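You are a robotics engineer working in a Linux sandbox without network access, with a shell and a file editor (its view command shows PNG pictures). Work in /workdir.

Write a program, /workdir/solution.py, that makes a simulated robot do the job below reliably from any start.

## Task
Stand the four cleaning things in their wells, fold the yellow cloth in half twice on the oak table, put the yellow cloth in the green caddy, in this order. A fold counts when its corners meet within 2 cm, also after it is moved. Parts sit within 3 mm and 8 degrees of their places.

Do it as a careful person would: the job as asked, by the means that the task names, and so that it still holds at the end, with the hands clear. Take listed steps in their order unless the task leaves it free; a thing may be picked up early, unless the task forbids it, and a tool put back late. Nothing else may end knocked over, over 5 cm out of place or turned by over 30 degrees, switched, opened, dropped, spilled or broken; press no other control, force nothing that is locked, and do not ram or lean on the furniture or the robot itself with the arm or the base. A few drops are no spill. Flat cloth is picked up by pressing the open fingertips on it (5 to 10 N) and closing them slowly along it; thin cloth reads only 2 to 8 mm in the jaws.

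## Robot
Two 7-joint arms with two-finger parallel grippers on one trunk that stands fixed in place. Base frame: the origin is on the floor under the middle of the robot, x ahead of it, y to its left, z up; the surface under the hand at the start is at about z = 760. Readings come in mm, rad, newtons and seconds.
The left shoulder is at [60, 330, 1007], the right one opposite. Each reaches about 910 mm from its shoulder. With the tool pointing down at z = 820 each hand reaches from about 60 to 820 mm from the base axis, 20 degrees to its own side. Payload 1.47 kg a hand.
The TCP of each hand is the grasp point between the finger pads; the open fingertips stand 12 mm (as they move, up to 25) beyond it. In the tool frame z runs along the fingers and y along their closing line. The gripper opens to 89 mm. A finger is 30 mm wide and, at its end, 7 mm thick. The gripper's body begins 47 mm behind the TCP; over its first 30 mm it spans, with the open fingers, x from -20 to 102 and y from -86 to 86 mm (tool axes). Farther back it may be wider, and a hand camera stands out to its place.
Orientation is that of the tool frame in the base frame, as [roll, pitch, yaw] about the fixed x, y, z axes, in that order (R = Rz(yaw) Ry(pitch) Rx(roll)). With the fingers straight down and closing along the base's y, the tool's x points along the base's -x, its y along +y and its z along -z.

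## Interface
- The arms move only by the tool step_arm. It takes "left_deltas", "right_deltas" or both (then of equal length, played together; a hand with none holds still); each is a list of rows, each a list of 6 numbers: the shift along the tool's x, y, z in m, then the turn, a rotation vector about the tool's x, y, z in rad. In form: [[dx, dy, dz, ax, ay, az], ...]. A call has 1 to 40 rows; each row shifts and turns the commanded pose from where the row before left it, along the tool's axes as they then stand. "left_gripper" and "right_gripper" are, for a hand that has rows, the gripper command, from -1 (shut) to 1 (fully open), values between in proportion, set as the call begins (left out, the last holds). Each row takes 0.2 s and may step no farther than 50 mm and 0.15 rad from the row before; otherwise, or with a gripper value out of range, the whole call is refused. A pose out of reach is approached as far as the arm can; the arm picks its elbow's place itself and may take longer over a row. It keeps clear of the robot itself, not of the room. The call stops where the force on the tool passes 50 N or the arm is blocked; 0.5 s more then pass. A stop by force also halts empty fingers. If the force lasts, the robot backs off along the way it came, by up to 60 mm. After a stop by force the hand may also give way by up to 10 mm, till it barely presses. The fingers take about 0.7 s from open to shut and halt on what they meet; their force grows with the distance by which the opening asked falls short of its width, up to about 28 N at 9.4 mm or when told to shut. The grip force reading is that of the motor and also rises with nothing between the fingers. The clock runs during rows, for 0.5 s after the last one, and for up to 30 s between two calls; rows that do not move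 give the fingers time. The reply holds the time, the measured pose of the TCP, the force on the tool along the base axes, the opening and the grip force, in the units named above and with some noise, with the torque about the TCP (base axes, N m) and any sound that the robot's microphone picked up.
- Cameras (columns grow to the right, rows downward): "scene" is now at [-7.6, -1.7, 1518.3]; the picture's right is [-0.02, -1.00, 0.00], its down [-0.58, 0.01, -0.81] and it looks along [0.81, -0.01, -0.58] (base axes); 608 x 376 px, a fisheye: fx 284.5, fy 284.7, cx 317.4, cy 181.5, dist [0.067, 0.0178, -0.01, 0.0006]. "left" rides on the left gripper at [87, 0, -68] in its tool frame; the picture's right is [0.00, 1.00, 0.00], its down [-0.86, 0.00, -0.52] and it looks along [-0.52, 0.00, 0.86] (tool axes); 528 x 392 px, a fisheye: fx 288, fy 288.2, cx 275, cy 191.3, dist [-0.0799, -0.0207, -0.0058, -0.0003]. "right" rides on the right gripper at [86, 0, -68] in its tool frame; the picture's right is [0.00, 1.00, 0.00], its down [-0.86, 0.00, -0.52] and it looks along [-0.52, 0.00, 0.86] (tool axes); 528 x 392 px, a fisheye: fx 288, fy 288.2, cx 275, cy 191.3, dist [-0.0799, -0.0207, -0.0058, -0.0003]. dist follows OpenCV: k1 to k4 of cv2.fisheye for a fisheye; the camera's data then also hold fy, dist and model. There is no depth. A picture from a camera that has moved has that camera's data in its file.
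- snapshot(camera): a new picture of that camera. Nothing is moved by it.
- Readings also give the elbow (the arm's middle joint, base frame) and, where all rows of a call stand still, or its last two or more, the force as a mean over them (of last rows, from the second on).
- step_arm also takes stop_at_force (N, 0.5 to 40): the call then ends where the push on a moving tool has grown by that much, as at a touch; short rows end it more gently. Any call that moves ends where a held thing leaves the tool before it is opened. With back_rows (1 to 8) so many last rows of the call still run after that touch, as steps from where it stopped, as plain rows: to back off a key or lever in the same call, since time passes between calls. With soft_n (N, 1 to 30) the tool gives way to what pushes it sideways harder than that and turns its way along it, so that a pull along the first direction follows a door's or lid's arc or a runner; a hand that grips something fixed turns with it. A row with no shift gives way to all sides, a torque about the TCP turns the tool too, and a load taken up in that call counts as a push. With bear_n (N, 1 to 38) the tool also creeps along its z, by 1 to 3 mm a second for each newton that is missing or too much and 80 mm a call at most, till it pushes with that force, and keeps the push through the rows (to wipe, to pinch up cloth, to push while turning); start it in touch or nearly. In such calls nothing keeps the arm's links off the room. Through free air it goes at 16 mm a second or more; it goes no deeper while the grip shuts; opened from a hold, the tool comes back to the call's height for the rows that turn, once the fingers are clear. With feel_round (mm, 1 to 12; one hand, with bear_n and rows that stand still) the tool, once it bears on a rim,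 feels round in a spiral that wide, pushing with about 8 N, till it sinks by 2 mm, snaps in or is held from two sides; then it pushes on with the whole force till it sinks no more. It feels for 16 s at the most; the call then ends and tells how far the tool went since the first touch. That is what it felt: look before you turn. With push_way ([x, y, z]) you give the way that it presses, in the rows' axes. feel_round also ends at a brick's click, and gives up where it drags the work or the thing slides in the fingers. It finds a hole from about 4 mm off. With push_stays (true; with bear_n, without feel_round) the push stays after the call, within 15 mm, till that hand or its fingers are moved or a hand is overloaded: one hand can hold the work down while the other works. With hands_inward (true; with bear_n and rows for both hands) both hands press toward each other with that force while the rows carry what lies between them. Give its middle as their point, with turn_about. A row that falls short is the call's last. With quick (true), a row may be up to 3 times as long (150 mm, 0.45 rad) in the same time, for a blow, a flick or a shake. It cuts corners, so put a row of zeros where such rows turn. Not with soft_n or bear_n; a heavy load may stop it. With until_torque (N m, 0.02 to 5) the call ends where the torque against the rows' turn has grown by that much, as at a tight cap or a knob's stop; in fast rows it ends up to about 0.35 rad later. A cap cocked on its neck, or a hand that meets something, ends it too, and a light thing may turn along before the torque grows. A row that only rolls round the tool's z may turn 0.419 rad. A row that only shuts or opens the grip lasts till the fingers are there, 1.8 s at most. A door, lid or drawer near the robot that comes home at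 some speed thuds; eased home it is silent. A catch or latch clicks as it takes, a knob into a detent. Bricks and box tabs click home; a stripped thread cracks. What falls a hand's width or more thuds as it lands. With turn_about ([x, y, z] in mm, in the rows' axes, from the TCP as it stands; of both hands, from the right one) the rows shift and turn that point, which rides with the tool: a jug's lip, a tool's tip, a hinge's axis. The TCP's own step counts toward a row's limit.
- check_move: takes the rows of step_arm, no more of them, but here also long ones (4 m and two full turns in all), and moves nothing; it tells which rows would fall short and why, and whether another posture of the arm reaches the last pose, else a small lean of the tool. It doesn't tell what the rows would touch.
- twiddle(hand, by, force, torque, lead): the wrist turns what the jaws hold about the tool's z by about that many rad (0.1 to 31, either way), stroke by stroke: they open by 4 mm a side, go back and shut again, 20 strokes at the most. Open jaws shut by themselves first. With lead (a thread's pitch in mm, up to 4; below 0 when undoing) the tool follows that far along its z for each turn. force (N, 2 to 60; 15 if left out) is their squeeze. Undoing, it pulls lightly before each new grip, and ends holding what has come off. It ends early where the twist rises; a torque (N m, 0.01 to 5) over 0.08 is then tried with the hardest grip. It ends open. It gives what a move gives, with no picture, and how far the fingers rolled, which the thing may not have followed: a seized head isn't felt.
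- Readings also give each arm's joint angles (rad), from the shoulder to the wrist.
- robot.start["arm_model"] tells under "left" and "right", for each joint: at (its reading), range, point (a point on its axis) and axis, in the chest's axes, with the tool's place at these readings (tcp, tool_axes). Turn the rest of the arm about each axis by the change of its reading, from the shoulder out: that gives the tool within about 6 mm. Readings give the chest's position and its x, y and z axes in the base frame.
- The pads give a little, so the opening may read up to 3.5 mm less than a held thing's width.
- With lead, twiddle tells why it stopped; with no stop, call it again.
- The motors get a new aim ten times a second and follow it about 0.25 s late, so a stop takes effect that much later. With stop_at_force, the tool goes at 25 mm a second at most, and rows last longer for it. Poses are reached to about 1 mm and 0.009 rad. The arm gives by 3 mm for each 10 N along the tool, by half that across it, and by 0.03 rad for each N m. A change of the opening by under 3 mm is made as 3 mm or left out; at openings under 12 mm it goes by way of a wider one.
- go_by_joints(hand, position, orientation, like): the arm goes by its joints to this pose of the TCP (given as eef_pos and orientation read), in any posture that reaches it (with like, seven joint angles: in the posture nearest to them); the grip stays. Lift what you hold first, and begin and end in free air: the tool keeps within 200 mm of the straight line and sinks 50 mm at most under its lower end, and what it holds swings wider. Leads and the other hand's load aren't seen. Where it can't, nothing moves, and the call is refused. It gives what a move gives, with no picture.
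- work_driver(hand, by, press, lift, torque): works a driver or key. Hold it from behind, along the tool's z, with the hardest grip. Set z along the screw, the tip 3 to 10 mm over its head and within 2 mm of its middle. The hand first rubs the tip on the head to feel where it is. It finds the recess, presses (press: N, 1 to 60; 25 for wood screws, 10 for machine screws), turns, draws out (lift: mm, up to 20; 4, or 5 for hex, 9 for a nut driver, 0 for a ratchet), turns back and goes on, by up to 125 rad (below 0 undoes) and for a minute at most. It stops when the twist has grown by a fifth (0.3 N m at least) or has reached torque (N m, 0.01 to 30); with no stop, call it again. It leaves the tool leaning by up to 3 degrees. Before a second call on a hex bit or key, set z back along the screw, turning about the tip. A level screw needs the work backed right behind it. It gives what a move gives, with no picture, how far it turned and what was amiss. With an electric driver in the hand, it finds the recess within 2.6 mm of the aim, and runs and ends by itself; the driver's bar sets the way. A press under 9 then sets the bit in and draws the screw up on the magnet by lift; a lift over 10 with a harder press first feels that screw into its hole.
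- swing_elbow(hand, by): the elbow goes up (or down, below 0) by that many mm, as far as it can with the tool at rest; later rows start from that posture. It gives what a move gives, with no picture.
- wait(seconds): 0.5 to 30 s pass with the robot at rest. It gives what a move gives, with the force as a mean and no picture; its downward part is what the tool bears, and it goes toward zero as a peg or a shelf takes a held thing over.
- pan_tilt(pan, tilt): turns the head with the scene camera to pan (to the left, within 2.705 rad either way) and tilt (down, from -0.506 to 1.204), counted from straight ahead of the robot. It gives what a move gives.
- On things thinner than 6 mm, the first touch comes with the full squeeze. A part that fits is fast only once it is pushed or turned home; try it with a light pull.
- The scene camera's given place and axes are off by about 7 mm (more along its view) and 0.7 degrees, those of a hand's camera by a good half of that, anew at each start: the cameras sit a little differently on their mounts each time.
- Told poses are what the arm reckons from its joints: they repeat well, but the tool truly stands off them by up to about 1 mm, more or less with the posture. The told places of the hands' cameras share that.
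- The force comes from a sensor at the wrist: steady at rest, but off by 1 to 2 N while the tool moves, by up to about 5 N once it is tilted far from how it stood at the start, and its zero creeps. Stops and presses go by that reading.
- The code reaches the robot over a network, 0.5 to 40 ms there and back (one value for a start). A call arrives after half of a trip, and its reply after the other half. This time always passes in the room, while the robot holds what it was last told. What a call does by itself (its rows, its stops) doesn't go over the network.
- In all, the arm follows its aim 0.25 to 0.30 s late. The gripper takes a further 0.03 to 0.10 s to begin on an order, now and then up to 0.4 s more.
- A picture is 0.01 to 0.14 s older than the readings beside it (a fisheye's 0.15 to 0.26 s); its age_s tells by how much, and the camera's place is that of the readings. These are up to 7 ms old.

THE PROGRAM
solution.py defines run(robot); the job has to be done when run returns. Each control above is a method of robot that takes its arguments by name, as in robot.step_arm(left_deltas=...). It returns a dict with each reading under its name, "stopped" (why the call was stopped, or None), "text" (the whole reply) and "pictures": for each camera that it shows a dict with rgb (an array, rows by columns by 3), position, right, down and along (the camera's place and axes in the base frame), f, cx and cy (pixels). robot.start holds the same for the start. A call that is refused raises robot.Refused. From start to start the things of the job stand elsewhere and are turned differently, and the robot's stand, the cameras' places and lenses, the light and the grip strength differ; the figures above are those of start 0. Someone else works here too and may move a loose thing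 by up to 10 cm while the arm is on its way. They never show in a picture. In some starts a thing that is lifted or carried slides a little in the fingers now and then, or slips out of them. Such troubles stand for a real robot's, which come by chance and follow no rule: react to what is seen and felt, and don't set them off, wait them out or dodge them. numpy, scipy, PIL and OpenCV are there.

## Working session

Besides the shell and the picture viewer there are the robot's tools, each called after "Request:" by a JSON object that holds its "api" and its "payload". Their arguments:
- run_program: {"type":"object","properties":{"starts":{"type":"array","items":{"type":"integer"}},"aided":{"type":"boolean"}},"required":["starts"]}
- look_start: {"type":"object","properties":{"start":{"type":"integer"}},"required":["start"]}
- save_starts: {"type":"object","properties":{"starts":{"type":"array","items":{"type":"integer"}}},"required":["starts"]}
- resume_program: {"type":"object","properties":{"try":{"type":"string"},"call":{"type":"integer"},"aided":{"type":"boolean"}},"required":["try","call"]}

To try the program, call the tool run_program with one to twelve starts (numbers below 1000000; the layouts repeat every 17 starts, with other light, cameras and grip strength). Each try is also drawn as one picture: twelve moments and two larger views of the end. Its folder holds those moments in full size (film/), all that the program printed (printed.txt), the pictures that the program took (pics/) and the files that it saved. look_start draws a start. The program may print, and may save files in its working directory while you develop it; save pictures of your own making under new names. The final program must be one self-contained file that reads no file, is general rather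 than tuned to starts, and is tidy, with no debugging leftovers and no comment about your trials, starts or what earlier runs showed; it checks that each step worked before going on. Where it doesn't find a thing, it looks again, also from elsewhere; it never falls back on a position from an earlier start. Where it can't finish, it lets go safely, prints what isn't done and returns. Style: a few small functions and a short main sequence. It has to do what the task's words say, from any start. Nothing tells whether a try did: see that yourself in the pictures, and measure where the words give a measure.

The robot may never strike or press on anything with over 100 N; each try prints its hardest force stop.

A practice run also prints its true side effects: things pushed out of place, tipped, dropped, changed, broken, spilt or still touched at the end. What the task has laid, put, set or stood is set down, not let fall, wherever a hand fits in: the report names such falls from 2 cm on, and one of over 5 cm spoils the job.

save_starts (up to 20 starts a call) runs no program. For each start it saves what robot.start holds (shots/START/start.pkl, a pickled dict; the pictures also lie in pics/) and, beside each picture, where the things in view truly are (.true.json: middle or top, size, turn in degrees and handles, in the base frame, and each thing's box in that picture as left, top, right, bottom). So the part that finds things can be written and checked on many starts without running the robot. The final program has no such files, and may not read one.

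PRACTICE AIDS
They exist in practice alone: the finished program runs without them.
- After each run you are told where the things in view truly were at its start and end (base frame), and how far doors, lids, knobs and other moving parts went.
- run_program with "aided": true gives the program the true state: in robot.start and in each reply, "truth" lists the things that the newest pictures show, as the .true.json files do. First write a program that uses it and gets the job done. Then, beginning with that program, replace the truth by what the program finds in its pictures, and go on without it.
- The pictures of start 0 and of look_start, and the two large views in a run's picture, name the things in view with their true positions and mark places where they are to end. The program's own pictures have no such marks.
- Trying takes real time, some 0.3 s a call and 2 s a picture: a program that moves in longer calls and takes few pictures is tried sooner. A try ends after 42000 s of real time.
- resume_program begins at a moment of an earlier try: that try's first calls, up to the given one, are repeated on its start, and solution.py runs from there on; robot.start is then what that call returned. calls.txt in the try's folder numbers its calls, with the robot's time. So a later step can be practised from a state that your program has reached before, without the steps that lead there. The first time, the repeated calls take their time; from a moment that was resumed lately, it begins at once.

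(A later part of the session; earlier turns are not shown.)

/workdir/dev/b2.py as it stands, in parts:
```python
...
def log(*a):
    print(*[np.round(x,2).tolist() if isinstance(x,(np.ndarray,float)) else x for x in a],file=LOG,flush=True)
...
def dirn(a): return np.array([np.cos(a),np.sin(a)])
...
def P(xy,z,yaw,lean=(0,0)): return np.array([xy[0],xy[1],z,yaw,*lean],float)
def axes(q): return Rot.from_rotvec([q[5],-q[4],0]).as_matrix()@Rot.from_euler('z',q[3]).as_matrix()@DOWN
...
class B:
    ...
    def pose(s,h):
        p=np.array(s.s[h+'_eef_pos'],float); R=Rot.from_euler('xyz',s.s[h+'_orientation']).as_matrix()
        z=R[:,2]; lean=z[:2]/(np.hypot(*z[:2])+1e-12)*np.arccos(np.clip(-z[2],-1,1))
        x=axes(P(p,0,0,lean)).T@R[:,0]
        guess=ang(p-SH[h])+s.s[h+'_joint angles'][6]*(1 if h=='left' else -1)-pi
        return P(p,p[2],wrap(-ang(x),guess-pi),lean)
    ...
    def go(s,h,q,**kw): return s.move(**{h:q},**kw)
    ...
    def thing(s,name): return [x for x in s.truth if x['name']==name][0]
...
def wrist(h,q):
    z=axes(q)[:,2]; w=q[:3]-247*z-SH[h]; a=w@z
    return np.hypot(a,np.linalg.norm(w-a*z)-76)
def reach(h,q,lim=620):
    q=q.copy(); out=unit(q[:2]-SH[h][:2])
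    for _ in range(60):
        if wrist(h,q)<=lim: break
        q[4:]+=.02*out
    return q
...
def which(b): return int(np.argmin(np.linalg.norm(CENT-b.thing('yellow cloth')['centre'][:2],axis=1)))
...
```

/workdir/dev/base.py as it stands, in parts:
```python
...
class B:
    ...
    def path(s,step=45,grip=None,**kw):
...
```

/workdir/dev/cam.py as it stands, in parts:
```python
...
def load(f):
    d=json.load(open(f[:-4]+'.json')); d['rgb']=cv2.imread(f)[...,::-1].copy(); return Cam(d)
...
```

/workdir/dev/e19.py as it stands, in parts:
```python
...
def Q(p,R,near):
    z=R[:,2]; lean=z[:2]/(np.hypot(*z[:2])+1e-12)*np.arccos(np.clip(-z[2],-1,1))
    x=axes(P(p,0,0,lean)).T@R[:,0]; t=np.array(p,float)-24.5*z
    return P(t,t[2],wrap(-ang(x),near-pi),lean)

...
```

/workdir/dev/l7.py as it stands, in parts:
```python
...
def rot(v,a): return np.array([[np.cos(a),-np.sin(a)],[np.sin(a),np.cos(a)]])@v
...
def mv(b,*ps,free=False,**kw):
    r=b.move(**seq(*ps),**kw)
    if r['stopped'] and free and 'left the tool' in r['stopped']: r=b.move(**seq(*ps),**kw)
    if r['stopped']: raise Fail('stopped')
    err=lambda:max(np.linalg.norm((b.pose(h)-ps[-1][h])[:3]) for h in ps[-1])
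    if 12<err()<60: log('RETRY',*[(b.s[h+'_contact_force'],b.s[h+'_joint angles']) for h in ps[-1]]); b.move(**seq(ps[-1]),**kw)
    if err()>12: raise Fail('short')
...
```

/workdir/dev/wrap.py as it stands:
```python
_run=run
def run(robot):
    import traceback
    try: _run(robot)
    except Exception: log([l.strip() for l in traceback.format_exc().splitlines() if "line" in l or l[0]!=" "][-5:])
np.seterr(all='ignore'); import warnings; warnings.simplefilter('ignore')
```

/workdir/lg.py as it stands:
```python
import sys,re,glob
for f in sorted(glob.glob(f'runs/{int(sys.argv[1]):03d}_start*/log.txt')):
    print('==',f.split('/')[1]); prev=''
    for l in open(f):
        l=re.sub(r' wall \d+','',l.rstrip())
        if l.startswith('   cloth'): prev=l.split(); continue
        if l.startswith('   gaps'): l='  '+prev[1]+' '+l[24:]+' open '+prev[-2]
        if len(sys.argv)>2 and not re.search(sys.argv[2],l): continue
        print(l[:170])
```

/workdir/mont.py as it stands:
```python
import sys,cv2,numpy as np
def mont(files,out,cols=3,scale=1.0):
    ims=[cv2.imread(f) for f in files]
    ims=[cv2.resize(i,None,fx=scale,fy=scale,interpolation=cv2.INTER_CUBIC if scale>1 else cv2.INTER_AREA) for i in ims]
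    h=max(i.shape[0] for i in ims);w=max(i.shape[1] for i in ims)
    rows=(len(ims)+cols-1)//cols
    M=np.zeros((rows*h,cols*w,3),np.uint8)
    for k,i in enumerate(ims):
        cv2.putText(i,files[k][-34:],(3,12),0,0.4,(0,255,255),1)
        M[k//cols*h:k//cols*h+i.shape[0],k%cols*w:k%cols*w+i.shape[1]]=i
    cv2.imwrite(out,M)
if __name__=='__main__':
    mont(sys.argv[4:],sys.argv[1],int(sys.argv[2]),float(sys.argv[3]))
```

```bash
cd /workdir; python lg.py 22 | head -150; cat runs/022_start0/calls.txt | tail -20; ls runs/022_start0 runs/022_start0/pics runs/022_start0/film
```

```text
== 022_start0
xe 435 yl -60
heap [[614, -122, 767], [551, -170, 761], [543, -313, 761], [700, -167, 762]] 0.27 l[400, 331, 1049] F0.2 w0.0 g22.8 r[567, -190, 1000] F0.2 w0.0 g22.6 t 8.8
lobe [546.17, -156.26] [-85.0, 72.0]
 dragged [[536, -54, 761], [469, -101, 760], [486, -247, 761], [628, -95, 762]] 0.28 r[461, -83, 790] F3.7 w0.0 g22.5 t 14.4
  hem left [596.32, -92.81] 160.61
  level [[-0.16], [-0.02]] [7.9]
 shut [[533, -53, 761], [468, -101, 761], [485, -248, 761], [612, -89, 760]] 0.27 l[597, -95, 786] F7.3 w2.3 g27.8 t 27.4
  hem right [483.19, -218.94] 98.58
  level [[0.06]] [8.3]
 shut [[533, -56, 761], [468, -101, 761], [485, -231, 760], [603, -94, 768]] 0.25 r[485, -218, 786] F7.4 w4.0 g3.6 t 40.2
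  span 287 [0.0, 0.1, 0.1, 0.1, 0.2, 1.6]
 hang [[513, -65, 793], [474, -325, 798], [492, -350, 1029], [502, -57, 1030]] 0.07 l[494, -61, 1069] F0.1 w2.3 g28.0 r[495, -355, 1069] F-0.4 w2.3 g28.4 t 49.3
 laid [[442, -50, 761], [442, -341, 762], [684, -343, 760], [708, -58, 761]] 0.9 l[689, -64, 791] F0.1 w2.3 g27.5 r[693, -347, 791] F2.4 w2.3 g27.5 t 56.4
 opened [[443, -50, 761], [442, -341, 762], [673, -345, 760], [733, -68, 762]] 0.92 l[706, -64, 787] F4.1 w52.7 g0.9 r[707, -349, 785] F4.4 w52.7 g1.4 t 59.6
== FLAT 03 12 01 23 [292, 240, 291, 285] max 399 open 0.94 top 780.0 [[443, -50, 761], [442, -341, 762], [682, -349, 761], [734, -69, 761]] t 66.9
  level [[-0.13, -0.15], [0.03, -0.03]] [7.7, 8.0]
 shut [[473, -51, 761], [476, -345, 762], [701, -354, 761], [705, -61, 762]] 0.8 l[589, -69, 786] F7.7 w4.3 g4.5 r[588, -338, 786] F9.0 w4.0 g9.1 t 83.9
== legs 72 {'left': 4.3, 'right': 4.0} [-116.89, 117.14, -112.82, 113.21] moved [27.01, -30.03, 31.01, 17.01]
  span 280 [-0.1, -0.2, -0.1, 2.0]
== hang1 03 12 01 23 [10, 13, 283, 286] max 295 open 0.07 top 935.0 [[587, -59, 800], [572, -342, 804], [578, -354, 805], [592, -68, 802]] t 89.5
== laid1 03 12 01 23 [9, 9, 291, 290] max 297 open 0.46 top 784.0 [[400, -190, 752], [690, -185, 769], [696, -178, 768], [407, -186, 748]] t 96.5
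== FOLD1 03 12 01 23 [9, 9, 288, 286] max 294 open 0.47 top 776.0 [[403, -190, 747], [690, -185, 769], [696, -178, 768], [411, -186, 744]] t 104.7
depth 18.48 1.3
SHORT left [-68.05, -1.45, 73.16, 0.11, -0.26, 0.07]
['File "solution.py", line 317, in run', 'File "solution.py", line 313, in run', 'File "solution.py", line 284, in fold2', 'File "solution.py", line 150, in mv', '<run_pa
== 022_start11
xe 435 yl -102.15
heap [[600, -96, 771], [562, -157, 761], [595, -280, 761], [678, -93, 761]] 0.25 l[400, 330, 1050] F0.1 w0.0 g22.8 r[574, -161, 1000] F0.0 w0.0 g23.2 t 8.8
  lean left 0.1
  hem left [649.08, -97.83] -179.05
  level [[-0.17], [-0.03]] [8.3]
 shut [[599, -98, 766], [562, -157, 761], [595, -281, 761], [661, -96, 760]] 0.24 l[650, -107, 787] F7.9 w2.3 g27.9 t 19.8
  hem right [598.97, -250.95] 99.39
  level [[0.01]] [8.5]
 shut [[601, -99, 769], [562, -157, 761], [595, -264, 760], [655, -102, 767]] 0.24 r[602, -251, 786] F8.6 w3.6 g3.2 t 31.8
  span 280 [0.1, 0.2, 0.2, 0.2, 1.8]
 hang [[503, -106, 790], [476, -362, 800], [497, -394, 1030], [499, -99, 1029]] 0.07 l[495, -106, 1069] F-0.1 w2.3 g27.7 r[495, -392, 1070] F-0.3 w2.3 g27.5 t 40.6
 laid [[440, -102, 761], [444, -391, 763], [692, -387, 761], [708, -100, 761]] 0.89 l[687, -108, 790] F0.2 w2.3 g28.0 r[693, -387, 791] F0.8 w2.3 g28.0 t 46.2
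 opened [[443, -99, 761], [443, -391, 763], [676, -388, 760], [735, -108, 761]] 0.93 l[704, -110, 785] F3.7 w53.1 g0.5 r[708, -387, 785] F5.1 w52.5 g1.4 t 49.5
== FLAT 03 12 01 23 [293, 231, 292, 290] max 407 open 0.93 top 778.0 [[443, -99, 761], [443, -391, 763], [674, -391, 761], [736, -108, 761]] t 55.5
  level [[-0.11, -0.15], [-0.16, 0.03], [0.09, 0.01]] [8.3, 6.8]
 shut [[474, -100, 761], [477, -394, 762], [672, -394, 761], [706, -104, 761]] 0.77 l[589, -119, 786] F8.6 w3.6 g27.7 r[590, -395, 786] F7.1 w3.1 g5.3 t 74.2
== legs 72 {'left': 3.6, 'right': 2.7} [-116.77, 117.23, -114.69, 83.31] moved [27.0, -32.0, 29.0, -4.0]
  span 280 [0.2, 0.1, 0.1, 0.8]
== hang1 03 12 01 23 [5, 11, 288, 291] max 293 open 0.08 top 949.0 [[587, -95, 800], [573, -383, 803], [582, -388, 806], [590, -97, 803]] t 80.1
== laid1 03 12 01 23 [13, 8, 290, 286] max 294 open 0.46 top 796.0 [[394, -230, 745], [683, -229, 764], [687, -223, 761], [402, -225, 736]] t 86.4
== FOLD1 03 12 01 23 [8, 8, 281, 280] max 284 open 0.48 top 780.0 [[404, -231, 734], [683, -229, 764], [687, -223, 761], [409, -225, 731]] t 93.7
depth 17.97 0.41
SHORT left [-69.15, -0.27, 36.94, 0.05, -0.14, 0.03]
['File "solution.py", line 317, in run', 'File "solution.py", line 313, in run', 'File "solution.py", line 284, in fold2', 'File "solution.py", line 150, in mv', '<run_pa
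== 022_start12
xe 435 yl -190.47
heap [[602, -260, 770], [571, -327, 761], [608, -451, 764], [700, -263, 761]] 0.27 l[400, 330, 1050] F0.1 w0.0 g22.6 r[588, -330, 1000] F-0.2 w0.0 g22.4 t 6.5
lobe [561.78, -308.59] [-85.0, 37.53]
 dragged [[522, -224, 761], [495, -294, 761], [554, -417, 763], [618, -217, 761]] 0.27 r[477, -271, 793] F2.6 w0.0 g22.7 t 12.0
  lean left 0.28
  hem left [591.05, -228.67] -174.71
  level [[-0.13], [-0.05]] [7.3]
 shut [[523, -225, 761], [495, -294, 761], [554, -417, 763], [601, -219, 760]] 0.27 l[592, -234, 789] F8.3 w2.8 g2.6 t 29.0
  hem right [550.7, -387.23] 110.8
  level [[0.01]] [9.1]
 shut [[523, -228, 761], [495, -294, 761], [551, -401, 760], [596, -226, 764]] 0.26 r[552, -389, 787] F7.1 w2.4 g27.5 t 39.9
  span 280 [0.1, 0.3, 0.3, 0.4, 3.1]
 hang [[498, -184, 792], [483, -444, 796], [499, -478, 1027], [503, -183, 1028]] 0.07 l[493, -193, 1068] F-0.1 w2.4 g27.4 r[496, -480, 1068] F-0.6 w2.4 g28.0 t 47.5
 laid [[445, -182, 761], [446, -471, 762], [688, -476, 761], [710, -186, 761]] 0.9 l[685, -191, 791] F2.8 w2.4 g28.1 r[694, -476, 795] F2.6 w2.4 g28.0 t 53.2
 opened [[446, -180, 761], [446, -470, 762], [679, -465, 760], [736, -189, 761]] 0.96 l[700, -193, 787] F3.6 w53.6 g0.7 r[708, -476, 784] F4.5 w52.8 g1.3 t 56.4
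== FLAT 03 12 01 23 [291, 239, 290, 281] max 405 open 0.96 top 777.0 [[445, -180, 761], [446, -470, 762], [685, -464, 761], [736, -188, 761]] t 62.7
  lean left 0.18
  level [[-0.08, -0.14], [-0.03, 0.03]] [7.2, 7.7]
 shut [[509, -172, 761], [480, -464, 762], [680, -468, 761], [706, -186, 762]] 0.73 l[592, -204, 789] F8.2 w4.0 g8.1 r[594, -473, 786] F9.0 w4.0 g7.0 t 74.6
== legs 72 {'left': 4.0, 'right': 4.0} [-80.4, 114.56, -116.13, 87.84] moved [64.03, -31.99, 29.03, -6.02]
 opened [[496, -178, 761], [453, -454, 762], [699, -469, 764], [731, -187, 761]] 0.85 l[590, -204, 779] F4.2 w84.0 g1.3 r[592, -473, 776] F3.0 w84.4 g1.2 t 80.2
== FLAT 03 12 01 23 [234, 246, 280, 284] max 385 open 0.86 top 790.0 [[497, -177, 761], [453, -454, 762], [699, -469, 764], [731, -187, 761]] t 85.9
  lean left 0.58
  level [[-0.04, -0.18], [-0.0, 0.05]] [8.5, 7.8]
 shut [[490, -181, 761], [487, -473, 762], [702, -483, 761], [695, -187, 761]] 0.73 l[642, -202, 791] F10.6 w3.6 g27.2 r[599, -472, 786] F8.2 w3.6 g9.9 t 98.6
== legs 72 {'left': 3.6, 'right': 3.6} [-151.31, 47.98, -111.91, 109.07] moved [-6.44, -39.82, 31.98, 7.65]
  span 259 [1.5]
== hang1 03 12 01 23 [116, 35, 273, 291] max 305 open 0.14 top 934.0 [[572, -203, 761], [564, -472, 806], [595, -456, 807], [562, -174, 873]] t 102.5
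== laid1 03 12 01 23 [148, 40, 293, 285] max 324 open 0.48 top 784.0 [[409, -356, 757], [698, -310, 764], [658, -306, 761], [391, -212, 728]] t 108.7
== FOLD1 03 12 01 23 [146, 40, 291, 260] max 299 open 0.51 top 786.0 [[409, -357, 753], [696, -311, 764], [656, -307, 761], [417, -217, 713]] t 116.5
depth 5.6 -4.78
SHORT left [-69.66, 6.36, 44.02, 0.05, -0.16, 0.05]
['File "solution.py", line 317, in run', 'File "solution.py", line 313, in run', 'File "solution.py", line 284, in fold2', 'File "solution.py", line 150, in mv', '<run_pa
== 022_start13
xe 385 yl -150
heap [[612, -248, 761], [553, -302, 761], [550, -438, 761], [698, -287, 761]] 0.27 l[400, 330, 1050] F-0.1 w0.0 g22.6 r[570, -317, 1000] F0.2 w0.0 g22.9 t 6.6
lobe [542.56, -280.62] [-133.0, 102.0]
 dragged [[493, -163, 761], [435, -210, 761], [459, -354, 761], [580, -179, 761]] 0.28 r[410, -179, 788] F4.2 w0.0 g23.4 t 13.3
  hem left [553.11, -165.47] 164.38
  level [[-0.04]] [8.3]
 shut [[494, -161, 762], [435, -210, 761], [458, -354, 761], [565, -175, 760]] 0.28 l[554, -166, 787] F8.4 w3.6 g4.0 t 29.0
  hem right [458.67, -324.6] 98.25
  level [[-0.02]] [8.2]
 shut [[495, -161, 764], [435, -210, 761], [458, -336, 760], [559, -177, 776]] 0.28 r[460, -325, 786] F8.0 w2.3 g27.7 t 39.1
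  span 301 [0.1, 0.1, 0.1, 0.3, 0.2, 0.2, 0.5, 2.5]
 hang [[450, -159, 794], [431, -416, 801], [447, -446, 1030], [455, -154, 1034]] 0.07 l[445, -144, 1070] F-0.1 w2.0 g27.7 r[445, -450, 1069] F-0.1 w2.3 g28.5 t 49.6
 laid [[392, -153, 761], [395, -444, 762], [633, -446, 761], [657, -156, 761]] 0.88 l[640, -146, 792] F-0.1 w2.0 g27.6 r[643, -444, 792] F0.6 w2.3 g28.1 t 56.3
 opened [[393, -152, 761], [395, -444, 762], [621, -445, 760], [675, -161, 761]] 0.89 l[655, -148, 788] F5.3 w53.5 g1.3 r[658, -444, 785] F4.6 w52.1 g1.4 t 59.7
== FLAT 03 12 01 23 [283, 233, 292, 289] max 399 open 0.91 top 780.0 [[393, -152, 761], [395, -444, 762], [628, -446, 761], [676, -161, 761]] t 67.5
  level [[0.04, -0.16], [-0.07, 0.04], [-0.11, -0.02]] [8.2, 9.1]
 shut [[430, -149, 761], [429, -444, 762], [623, -448, 761], [652, -158, 761]] 0.74 l[538, -157, 786] F8.7 w3.3 g6.7 r[543, -437, 786] F7.1 w3.6 g27.9 t 83.3
== legs 72 {'left': 2.6, 'right': 3.6} [-116.38, 113.59, -114.43, 83.54] moved [27.99, -24.97, 30.01, -5.01]
  span 294 [-0.1, 0.0, -0.1, -0.1, 0.0, 2.1]
== hang1 03 12 01 23 [37, 17, 282, 292] max 297 open 0.1 top 935.0 [[529, -174, 774], [522, -454, 805], [538, -450, 806], [540, -158, 806]] t 90.9
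== laid1 03 12 01 23 [39, 10, 290, 294] max 303 open 0.49 top 782.0 [[372, -305, 760], [660, -272, 763], [651, -269, 761], [357, -269, 755]] t 97.1
== FOLD1 03 12 01 23 [39, 10, 290, 294] max 303 open 0.53 top 776.0 [[372, -305, 760], [660, -273, 763], [651, -269, 761], [357, -269, 755]] t 104.4
depth 13.09 3.15
SHORT left [-60.65, 3.93, 141.31, 0.24, -0.53, 0.16]
['File "solution.py", line 317, in run', 'File "solution.py", line 313, in run', 'File "solution.py", line 284, in fold2', 'File "solution.py", line 150, in mv', '<run_pa
== 022_start4
xe 335 yl -60
heap [[504, -208, 761], [432, -256, 761], [405, -385, 761], [579, -250, 761]] 0.27 l[400, 330, 1049] F0.0 w0.0 g22.9 r[453, -270, 999] F1.2 w0.0 g22.4 t 6.6
lobe [452.96, -221.47] [-64.0, 155.0]
 dragged [[446, -60, 761], [374, -105, 761], [351, -236, 761], [517, -77, 761]] 0.28 r[388, -65, 790] F4.4 w0.0 g22.6 t 12.9
  hem left [492.2, -72.72] 161.66
  level [[-0.09], [-0.11], [0.06]] [7.4]
 shut [[445, -57, 761], [374, -105, 761], [350, -236, 761], [510, -75, 761]] 0.29 l[495, -75, 787] F8.1 w4.4 g5.8 t 30.1
  hem right [359.9, -208.21] 78.67
  level [[-0.05]] [7.3]
 shut [[445, -60, 761], [374, -105, 761], [357, -219, 760], [498, -78, 770]] 0.28 r[362, -207, 786] F8.4 w2.5 g28.5 t 39.5
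  span 273 [0.2, 0.5, 0.2, 0.9]
 hang [[389, -53, 824], [381, -290, 804], [397, -343, 1029], [405, -67, 1032]] 0.14 l[395, -67, 1069] F-0.3 w2.5 g27.8 r[395, -347, 1069] F-0.2 w2.5 g28.1 t 47.5
 laid [[359, -33, 761], [341, -322, 762], [583, -340, 761], [606, -68, 761]] 0.89 l[592, -73, 791] F0.4 w2.5 g27.6 r[592, -342, 792] F0.1 w2.5 g27.5 t 53.3
 opened [[358, -32, 761], [341, -322, 762], [571, -340, 760], [619, -70, 761]] 0.89 l[607, -75, 784] F4.8 w52.4 g1.2 r[607, -342, 785] F4.2 w52.4 g1.3 t 56.6
== FLAT 03 12 01 23 [273, 232, 290, 281] max 386 open 0.91 top 782.0 [[358, -32, 761], [341, -322, 762], [572, -340, 761], [629, -65, 761]] t 63.6
  level [[-0.18, -0.17], [0.05, -0.06]] [7.3, 8.1]
 shut [[389, -33, 761], [374, -328, 762], [570, -342, 761], [618, -58, 761]] 0.78 l[504, -54, 786] F8.3 w3.6 g27.4 r[487, -326, 786] F7.7 w4.0 g8.9 t 75.9
== legs 72 {'left': 3.6, 'right': 4.0} [-117.2, 115.69, -114.3, 87.35] moved [27.13, -12.45, 30.18, 0.18]
  span 287 [0.0, -0.0, -0.1, -0.1, 2.8]
== hang1 03 12 01 23 [10, 10, 288, 289] max 298 open 0.06 top 934.0 [[484, -59, 800], [478, -347, 802], [479, -357, 805], [487, -68, 804]] t 83.3
== laid1 03 12 01 23 [8, 8, 289, 291] max 295 open 0.45 top 782.0 [[302, -188, 748], [591, -186, 763], [597, -181, 763], [307, -183, 745]] t 89.4
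== FOLD1 03 12 01 23 [8, 8, 285, 286] max 291 open 0.47 top 776.0 [[306, -188, 742], [590, -186, 763], [596, -181, 763], [311, -182, 739]] t 97.1
depth 15.84 0.3
SHORT left [-69.15, 0.17, 28.23, 0.04, -0.11, 0.02]
['File "solution.py", line 317, in run', 'File "solution.py", line 313, in run', 'File "solution.py", line 284, in fold2', 'File "solution.py", line 150, in mv', '<run_pa
== 022_start7
xe 435 yl -111.39
heap [[617, -236, 761], [557, -301, 761], [596, -440, 761], [692, -270, 761]] 0.25 l[400, 330, 1051] F0.0 w0.0 g19.0 r[578, -306, 999] F0.0 w0.0 g20.0 t 8.7
lobe [562.43, -248.91] [-77.0, 123.61]
SHORT right [1.1, -0.11, -10.2, -0.0, 0.0, -0.0]
 dragged [[618, -236, 761], [557, -301, 761], [596, -440, 761], [697, -271, 761]] 0.25 r[486, -125, 785] F4.2 w0.0 g19.8 t 15.0
lobe [574.76, -269.69] [-82.0, 124.61]
 dragged [[536, -112, 761], [482, -184, 761], [552, -316, 761], [618, -136, 761]] 0.26 r[493, -144, 795] F2.6 w0.0 g19.8 t 23.8
  hem left [591.96, -123.33] 168.76
  level [[-0.02]] [7.7]
 shut [[534, -112, 761], [482, -183, 761], [552, -316, 761], [608, -125, 760]] 0.26 l[593, -125, 786] F7.4 w5.2 g2.7 t 40.0
  hem right [545.83, -287.22] 111.94
  level [[0.24], [0.11], [0.06]] [9.9]
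38 67.0 s snapshot
39 75.5 s step_arm
40 77.0 s step_arm
41 78.2 s step_arm
42 83.9 s step_arm
43 84.6 s step_arm
44 86.6 s step_arm
45 87.3 s step_arm
46 88.1 s step_arm
47 88.8 s step_arm
48 89.5 s step_arm
49 93.0 s step_arm
50 96.5 s step_arm
51 98.2 s step_arm
52 99.5 s step_arm
53 102.8 s step_arm
54 104.7 s step_arm
55 104.7 s snapshot
56 110.2 s step_arm
57 113.4 s step_arm
runs/022_start0:
calls.txt
film
film.png
log.txt
pics
printed.txt
solution.py

runs/022_start0/film:
00_0s.png
01_14s.png
02_23s.png
03_34s.png
04_40s.png
05_55s.png
06_61s.png
07_75s.png
08_84s.png
09_97s.png
10_103s.png
11_113s.png

runs/022_start0/pics:
000_left.json
000_left.png
000_right.json
000_right.png
000_scene.json
000_scene.png
004_right.json
004_right.png
011_right.json
011_right.png
022_right.json
022_right.png
048_right.json
048_right.png
070_right.json
070_right.png
```

```bash
cd /workdir; python - <<'E'
import pickle,json
s=pickle.load(open('shots/0/start.pkl','rb'))
print(json.dumps(s['arm_model'],indent=0).replace('\n',''))
print([k for k in s])
E
```

```text
{"left": {"at": [-1.49261,-0.37734,1.03638,1.92981,0.3255,1.41983,2.60019],"range": [[-3.05433,3.05433],[-2.02458,2.05949],[-3.05433,3.05433],[-0.05236,3.15905],[-3.05433,3.05433],[-1.65806,3.10669],[-3.05433,3.05433]],"point": [[60.0,330.0,0.0],[60.0,330.0,0.0],[51.6,222.4,272.4],[98.6,243.6,282.2],[411.3,402.0,303.1],[411.3,402.0,303.1],[476.4,441.1,206.0]],"axis": [[0.0,0.0,-1.0],[-0.9969,0.0781,0.0],[0.0288,0.3673,-0.9297],[-0.4452,0.8374,0.317],[-0.848,-0.508,0.151],[-0.5138,0.8579,0.0009],[0.0011,-0.0005,1.0]],"slides": [false,false,false,false,false,false,false],"tcp": [476.2,441.2,56.2],"tool_axes": [[-1.0,0.0017,0.0011],[0.0017,1.0,0.0004],[-0.0011,0.0005,-1.0]]},"right": {"at": [0.50929,0.11327,0.16441,1.75964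,-0.0192,1.27025,-2.46406],"range": [[-3.05433,3.05433],[-2.02458,2.05949],[-3.05433,3.05433],[-0.05236,3.15905],[-3.05433,3.05433],[-1.65806,3.10669],[-3.05433,3.05433]],"point": [[60.0,-330.0,0.0],[60.0,-330.0,0.0],[88.9,-313.9,291.1],[129.6,-281.3,285.3],[403.2,-62.7,257.9],[403.2,-62.7,257.9],[462.3,-15.0,160.9]],"axis": [[0.0,0.0,1.0],[-0.4875,0.8731,0.0],[0.0987,0.0551,0.9936],[-0.623,0.782,0.0185],[0.7437,0.5994,-0.296],[-0.6275,0.7786,0.0002],[-0.0001,0.0002,-1.0]],"slides": [false,false,false,false,false,false,false],"tcp": [462.3,-15.0,11.1],"tool_axes": [[-1.0,-0.0008,0.0001],[-0.0008,1.0,0.0002],[-0.0001,0.0002,-1.0]]}}
['stopped', 'text', 't', 'left_eef_pos', 'left_orientation', 'left_contact_force', 'left_torque', 'left_grip_width', 'left_gripper_force', 'left_joint angles', 'left_elbow', 'right_eef_pos', 'right_orientation', 'right_contact_force', 'right_torque', 'right_grip_width', 'right_gripper_force', 'right_joint angles', 'right_elbow', 'chest position', 'chest axes', 'head pan, tilt', 'pictures', 'arm_model']
```

```bash
cd /workdir; python lg.py 22 | sed -n '/start7/,$p' | tail -n +10 | cut -c1-200; python mont.py v/a.png 3 1.0 runs/022_start0/film/11_113s.png runs/022_start13/film/11*.png runs/022_start8/film/11*.png
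```

```text
  level [[-0.02]] [7.7]
 shut [[534, -112, 761], [482, -183, 761], [552, -316, 761], [608, -125, 760]] 0.26 l[593, -125, 786] F7.4 w5.2 g2.7 t 40.0
  hem right [545.83, -287.22] 111.94
  level [[0.24], [0.11], [0.06]] [9.9]
 shut [[537, -117, 761], [482, -184, 761], [544, -302, 761], [597, -129, 771]] 0.25 r[548, -285, 787] F9.0 w3.1 g9.1 t 57.3
  span 308 [-0.2, 0.0, 0.0, 0.1, 0.1, 0.0, -0.1, 0.3, 1.5]
 hang [[513, -105, 793], [485, -367, 788], [498, -399, 1023], [501, -104, 1030]] 0.07 l[495, -101, 1068] F-0.2 w2.3 g24.9 r[495, -415, 1069] F-0.1 w2.1 g6.3 t 68.9
 laid [[441, -95, 761], [438, -386, 762], [680, -391, 761], [707, -105, 761]] 0.92 l[687, -103, 790] F0.0 w2.3 g25.1 r[694, -409, 793] F2.1 w2.1 g6.5 t 74.8
 opened [[443, -93, 761], [438, -386, 762], [668, -385, 760], [732, -112, 761]] 0.95 l[704, -105, 788] F5.9 w53.1 g2.1 r[709, -409, 784] F5.1 w52.5 g1.8 t 78.1
== FLAT 03 12 01 23 [290, 234, 293, 280] max 402 open 0.96 top 777.0 [[443, -93, 761], [438, -386, 762], [672, -385, 761], [732, -112, 761]] t 85.3
  level [[-0.13, -0.08], [-0.04, 0.07]] [7.3, 6.9]
 shut [[475, -95, 761], [471, -389, 762], [667, -393, 761], [706, -108, 761]] 0.79 l[589, -110, 786] F8.0 w4.4 g5.3 r[585, -387, 786] F7.2 w4.4 g4.7 t 98.3
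== legs 72 {'left': 4.4, 'right': 4.0} [-117.35, 115.79, -114.94, 84.11] moved [27.05, -29.1, 31.03, -3.86]
  span 287 [0.0, -0.1, 0.1, 0.1, 3.0]
== hang1 03 12 01 23 [7, 9, 286, 289] max 294 open 0.06 top 935.0 [[588, -110, 801], [576, -396, 803], [577, -404, 806], [590, -115, 805]] t 105.5
== laid1 03 12 01 23 [11, 8, 290, 291] max 297 open 0.46 top 782.0 [[400, -240, 750], [690, -236, 764], [697, -235, 761], [407, -235, 743]] t 111.8
== FOLD1 03 12 01 23 [8, 8, 282, 284] max 289 open 0.46 top 774.0 [[409, -240, 739], [690, -236, 764], [697, -235, 761], [414, -234, 736]] t 120.0
depth 12.85 0.3
SHORT left [-69.45, -0.01, 37.33, 0.06, -0.14, 0.03]
['File "solution.py", line 317, in run', 'File "solution.py", line 313, in run', 'File "solution.py", line 284, in fold2', 'File "solution.py", line 150, in mv', '<run_pa
== 022_start8
xe 485 yl -62.39
heap [[696, -92, 765], [648, -161, 761], [686, -289, 767], [781, -112, 761]] 0.25 l[400, 330, 1048] F0.1 w0.0 g23.1 r[664, -161, 999] F0.5 w0.0 g21.8 t 8.7
lobe [643.56, -155.91] [-116.0, 14.61]
 dragged [[581, -73, 764], [539, -146, 760], [615, -270, 761], [667, -76, 761]] 0.27 r[528, -142, 792] F3.5 w0.0 g23.0 t 14.5
  hem left [638.82, -79.78] 177.59
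  level [[-0.1], [-0.05]] [9.1]
 shut [[583, -75, 762], [538, -145, 761], [616, -270, 763], [652, -76, 760]] 0.25 l[640, -82, 786] F7.3 w2.8 g9.3 t 31.1
  hem right [612.48, -240.39] 122.56
  level [[0.2], [0.13], [0.05]] [7.6]
 shut [[582, -76, 763], [538, -145, 761], [616, -263, 761], [644, -82, 770]] 0.24 r[614, -239, 788] F7.2 w9.6 g26.8 t 42.8
STOPPED stopped in row 11 (left hand): the held thing left the tool; the commanded pose is now the measured one
['File "solution.py", line 317, in run', 'File "solution.py", line 311, in run', 'File "solution.py", line 249, in spread', 'File "solution.py", line 147, in mv', '<run_p
```

View /workdir/v/a.png

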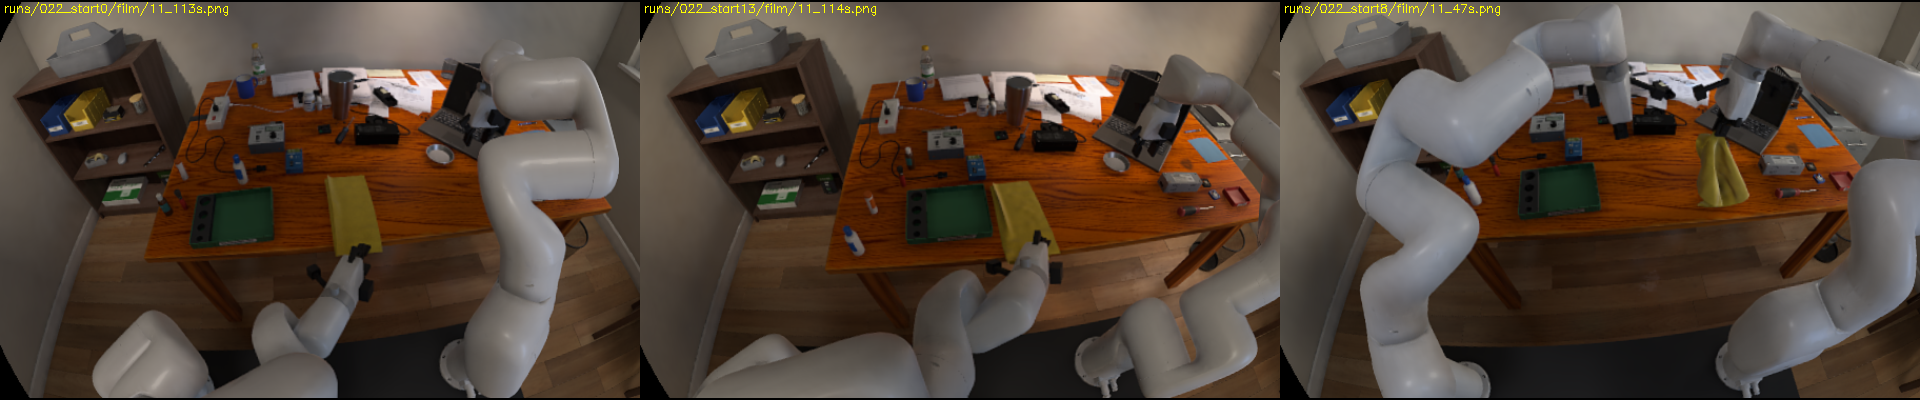

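```bash
cd /workdir; cat > dev/ik.py <<'E'
import numpy as np,pickle,os
from scipy.spatial.transform import Rotation as Rot
_S=pickle.load(open('/workdir/shots/0/start.pkl','rb')); AM=_S['arm_model']
def fk(h,q,full=False):
    m=AM[h]; R=np.eye(3); t=np.zeros(3); ax=[]; pt=[]
    for a,p,d in zip(np.array(m['axis']),np.array(m['point']),np.array(q)-m['at']):
        a=a/np.linalg.norm(a); ax.append(R@a); pt.append(R@p+t+[0,0,1007]); r=Rot.from_rotvec(a*d).as_matrix(); t=t+R@(p-r@p); R=R@r
    T=R@m['tcp']+t+[0,0,1007]; A=R@np.array(m['tool_axes']).T
    return (T,A,np.array(ax),np.array(pt)) if full else (T,A)
def ik(h,q,p,R,n=60):
    q=np.array(q,float); rg=np.array(AM[h]['range'])
    for _ in range(n):
        T,A,ax,pt=fk(h,q,True); e=np.r_[(p-T)/300,Rot.from_matrix(R@A.T).as_rotvec()]
        if np.linalg.norm(e)<1e-3: break
        J=np.vstack([np.cross(ax,T-pt).T/300,ax.T]); q=np.clip(q+np.clip(J.T@np.linalg.solve(J@J.T+1e-3*np.eye(6),e),-.2,.2),*rg.T)
    return q,np.linalg.norm(e)
E
cd /tmp; cat > t.py <<'E'
import sys; sys.path.insert(0,'/workdir/dev')
from ik import *
exec(open('/workdir/dev/b2.py').read()); exec(open('/workdir/dev/l7.py').read()); exec(open('/workdir/dev/e19.py').read())
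def follow(h,q,Q):
    for a,b in zip(Q,Q[1:]):
        for x in np.linspace(a,b,12)[1:]: q,e=ik(h,q,x[:3],axes(x))
        T,A,ax,pt=fk(h,q,True); print(np.round(b,2),np.round(q,2),round(e,3),'elbow',pt[3].round(),'wrist',pt[5].round(),round(wrist(h,b)))
    return q
h='left'; xe=435; yl=-60
for y0 in(-pi/2,YL):
    az=-.5; e=np.array([1.,0]); n=rot(e,pi/2); p=np.array([xe-11,-125.]); R0=axes(P(p,0,y0+az,pi/2*dirn(az)))
    def F(k,z,pitch,base=p):
        R=Rot.from_rotvec(pitch*np.r_[n,0]).as_matrix()@R0
        return Q([*(base+k*e),TABLE+z],R,y0)
    follow(h,AM[h]['at'],[P([476,441],1063,-2*pi),P([400,330],1050,YL),P([xe-20,yl+60],960,y0),F(-70,130,.7),F(-70,3,.12),F(0,3,.12),F(-45,95,1),F(10,125,1.55),F(200,20,1.65)]); print()
E
python t.py
```

```text
[ 400.    330.   1050.     -4.71    0.      0.  ] [-2.78 -1.93  0.13  1.98  1.17  3.01  3.05] 0.001 elbow [337. 234. 953.] wrist [ 407.  254. 1297.] 392
[415.     0.   960.    -1.57   0.     0.  ] [-2.93 -2.02 -0.45  1.9  -2.03  2.7   3.05] 0.064 elbow [333. 247. 921.] wrist [ 403.   77. 1220.] 455
[ 3.3756e+02 -1.1325e+02  9.0385e+02 -1.8100e+00  7.9000e-01 -5.6000e-01] [-3.05 -2.02 -1.15  3.16 -1.68  1.92 -3.05] 2.117 elbow [328. 259. 898.] wrist [  27.  219. 1075.] 289
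[ 3.3265e+02 -1.1325e+02  7.6557e+02 -2.0200e+00  1.2800e+00 -7.1000e-01] [ 0.19 -1.67 -3.05  2.85 -3.05  0.05  0.93] 1.65 elbow [-220.  389.  926.] wrist [ 98. 343. 786.] 335
[ 4.0265e+02 -1.1325e+02  7.6557e+02 -2.0200e+00  1.2800e+00 -7.1000e-01] [ 0.02 -1.95 -3.05  2.79 -3.05  0.2   1.07] 1.674 elbow [-193.  339.  851.] wrist [151. 350. 782.] 360
[ 3.6738e+02 -1.1325e+02  8.7309e+02 -1.7200e+00  5.2000e-01 -5.3000e-01] [ 2.75 -2.02 -1.37  2.47 -2.45  1.71  3.05] 0.158 elbow [327. 385. 888.] wrist [ 270.   71. 1032.] 319
[ 4.3355e+02 -1.1325e+02  9.0650e+02 -1.5800e+00  2.0000e-02 -5.0000e-01] [ 2.89 -2.02 -1.04  1.99 -1.84  1.71  3.05] 0.039 elbow [337. 356. 902.] wrist [ 425.   71. 1089.] 430
[ 6.2570e+02 -1.1325e+02  8.0143e+02 -1.5500e+00 -7.0000e-02 -5.0000e-01] [ 3.05 -1.85 -1.18  1.16 -1.66  1.42  2.58] 0.025 elbow [350. 307. 945.] wrist [602.  67. 990.] 592

[ 400.    330.   1050.     -4.71    0.      0.  ] [-2.78 -1.93  0.13  1.98  1.17  3.01  3.05] 0.001 elbow [337. 234. 953.] wrist [ 407.  254. 1297.] 392
[415.     0.   960.    -4.71   0.     0.  ] [-1.47 -1.76  0.88  1.87  1.57  2.28  3.05] 1.527 elbow [ 72.  33. 984.] wrist [ 340.   -9. 1207.] 455
[ 3.3756e+02 -1.1325e+02  9.0385e+02 -4.9500e+00  7.9000e-01 -5.6000e-01] [-0.64 -0.7   1.79  2.2   2.92 -0.01  3.05] 0.0 elbow [ -68.  170. 1223.] wrist [ 148.  -61. 1072.] 289
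[ 3.3265e+02 -1.1325e+02  7.6557e+02 -5.1600e+00  1.2800e+00 -7.1000e-01] [-0.41 -2.02  1.95  1.95  3.05 -0.16  3.05] 0.833 elbow [-155.  184.  861.] wrist [ 70. -69. 770.] 335
[ 4.0265e+02 -1.1325e+02  7.6557e+02 -5.1600e+00  1.2800e+00 -7.1000e-01] [-0.58 -2.02  1.92  1.95  3.05  0.03  3.05] 0.795 elbow [-126.  148.  862.] wrist [138. -68. 781.] 360
[ 3.6738e+02 -1.1325e+02  8.7309e+02 -4.8600e+00  5.2000e-01 -5.3000e-01] [-1.4  -0.34  2.47  2.07  2.67 -0.11  3.05] 0.001 elbow [  68.  189. 1269.] wrist [ 236.  -61. 1089.] 319
[ 4.3355e+02 -1.1325e+02  9.0650e+02 -4.7200e+00  2.0000e-02 -5.0000e-01] [-2.58 -0.54  3.05  1.38  3.05 -0.96  2.13] 0.977 elbow [ 229.  229. 1231.] wrist [ 538.   69. 1185.] 430
[ 6.2570e+02 -1.1325e+02  8.0143e+02 -4.6900e+00 -7.0000e-02 -5.0000e-01] [-2.73 -1.33  3.05  0.26  3.05 -1.4   2.01] 0.821 elbow [ 334.  216. 1027.] wrist [ 650.   81. 1099.] 592
```

```bash
cd /tmp; sed -i 's/1063,-2\*pi/1063,0/; s/^import sys;/import numpy as np; np.set_printoptions(suppress=True); import sys;/' t.py; python t.py
```

```text
[ 400.    330.   1050.     -4.71    0.      0.  ] [-0.06 -0.47  0.04  2.25  0.02  1.36 -1.59] 0.0 elbow [ -27.  323. 1292.] wrist [ 324.  328. 1297.] 392
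[415.     0.   960.    -1.57   0.     0.  ] [-1.04 -0.54  1.58  1.96  0.57  1.23  1.9 ] 0.0 elbow [  30.  174. 1259.] wrist [ 343.   24. 1207.] 455
[ 337.56 -113.25  903.85   -1.81    0.79   -0.56] [-1.02 -0.36  2.35  2.54  0.85 -0.55  1.86] 0.0 elbow [  20.  192. 1268.] wrist [133.  24. 981.] 289
[ 332.65 -113.25  765.57   -2.02    1.28   -0.71] [-1.12 -1.34  2.62  2.18  1.15 -1.08  2.12] 0.0 elbow [ -46.   53. 1029.] wrist [129.  40. 725.] 335
[ 402.65 -113.25  765.57   -2.02    1.28   -0.71] [-1.26 -1.4   2.52  2.13  0.96 -1.06  2.23] 0.0 elbow [  -2.   39. 1014.] wrist [202.  46. 729.] 360
[ 367.38 -113.25  873.09   -1.72    0.52   -0.53] [-1.4  -0.25  2.45  2.52  0.21 -0.29  2.32] 0.0 elbow [  74.  214. 1281.] wrist [ 217.   50. 1004.] 319
[ 433.55 -113.25  906.5    -1.58    0.02   -0.5 ] [-2.2  -0.23  3.    2.06  0.7   0.58  1.83] 0.0 elbow [ 136.  239. 1280.] wrist [ 356.   22. 1112.] 430
[ 625.7  -113.25  801.43   -1.55   -0.07   -0.5 ] [-2.5  -0.94  2.99  1.2   0.75  0.92  1.71] 0.0 elbow [ 279.  176. 1137.] wrist [ 567.   15. 1018.] 592

[ 400.    330.   1050.     -4.71    0.      0.  ] [-0.06 -0.47  0.04  2.25  0.02  1.36 -1.59] 0.0 elbow [ -27.  323. 1292.] wrist [ 324.  328. 1297.] 392
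[415.     0.   960.    -4.71   0.     0.  ] [ 0.18  0.07  0.58  1.99 -0.04  1.09 -0.79] 0.0 elbow [ 117.  290. 1296.] wrist [ 361.   54. 1207.] 455
[ 337.56 -113.25  903.85   -4.95    0.79   -0.56] [-0.64 -0.93  1.54  2.56 -0.75 -0.51  0.4 ] 0.001 elbow [ -95.  148. 1184.] wrist [ 217.   67. 1045.] 289
[ 332.65 -113.25  765.57   -5.16    1.28   -0.71] [-0.32 -2.01  2.07  2.47  0.04 -0.3   0.66] 0.0 elbow [-166.  205.  859.] wrist [152.  58. 835.] 335
[ 402.65 -113.25  765.57   -5.16    1.28   -0.71] [-0.64 -2.02  2.08  2.35  0.44 -0.48  0.26] 0.001 elbow [-115.  143.  856.] wrist [225.  70. 806.] 360
[ 367.38 -113.25  873.09   -4.86    0.52   -0.53] [-1.13 -0.42  1.93  2.43 -0.9  -0.35  0.24] 0.0 elbow [  46.  185. 1266.] wrist [ 284.   70. 1035.] 319
[ 433.55 -113.25  906.5    -4.72    0.02   -0.5 ] [-2.2  -0.23  3.    2.06  0.7   0.58 -1.32] 0.0 elbow [ 136.  239. 1280.] wrist [ 356.   22. 1112.] 430
[ 625.7  -113.25  801.43   -4.69   -0.07   -0.5 ] [-2.5  -0.94  2.99  1.2   0.75  0.92 -1.43] 0.0 elbow [ 279.  176. 1137.] wrist [ 567.   15. 1018.] 592
```

```bash
cd /workdir; grep -h -i "joint\|SHORT\|edge" runs/019_start8/log.txt | cut -c1-200 | head -12; cat > dev/e20.py <<'E'
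exec(open('/workdir/dev/e19.py').read()) if 0 else None
def run(robot):
    b=B(robot); h='left'; k=b.thing('yellow cloth'); V=int(round(robot.start['right_contact_force'][0]*0))
    v=which(b); var={8:(-.5,1),0:(-.5,0),12:(-.7,1),1:(-.3,1)}[v]; az,pre=var; log('var',var)
    mv(b,dict(right=P([450,-600],1000,-pi),left=P([400,330],1050,YL)),width=60)
    for xe in(335,385,435):
      for y in(-125,-255):
        e=np.array([1.,0]); n=rot(e,pi/2); p=np.array([xe-11,y]); R0=axes(P(p,0,YL+az,pi/2*dirn(az)))
        def F(k,z,pitch,base=p):
            R=Rot.from_rotvec(pitch*np.r_[n,0]).as_matrix()@R0
            return Q([*(base+k*e),TABLE+z],R,YL)
        path=[reach(h,P([xe,y+100],980,YL)),F(-50,120,.17 if pre else .7),F(-50,-8,.12),F(0,-8,.12),F(-50,50,.7),F(-70,95,1.05),F(-50,125,1.35),F(120,120,1.65)]
        for i,q in enumerate(path):
            r=b.go(h,q); er=np.linalg.norm((b.pose(h)-q)[:3])
            if er>5 or i in(2,5,7): log(xe,y,i,round(er),np.array(b.s['left_joint angles']),b.s['left_elbow'],r['text'].split('\n')[0][:100] if er>5 else '')
            if er>5: break
        b.go(h,b.pose(h)+[0,0,100,0,0,0]) if er>5 else None
        b.go(h,P([400,200],1050,YL))
E
cat dev/b2.py dev/cam.py dev/l7.py dev/e19.py dev/e20.py dev/wrap.py > solution.py
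```

```text
(no output)
```

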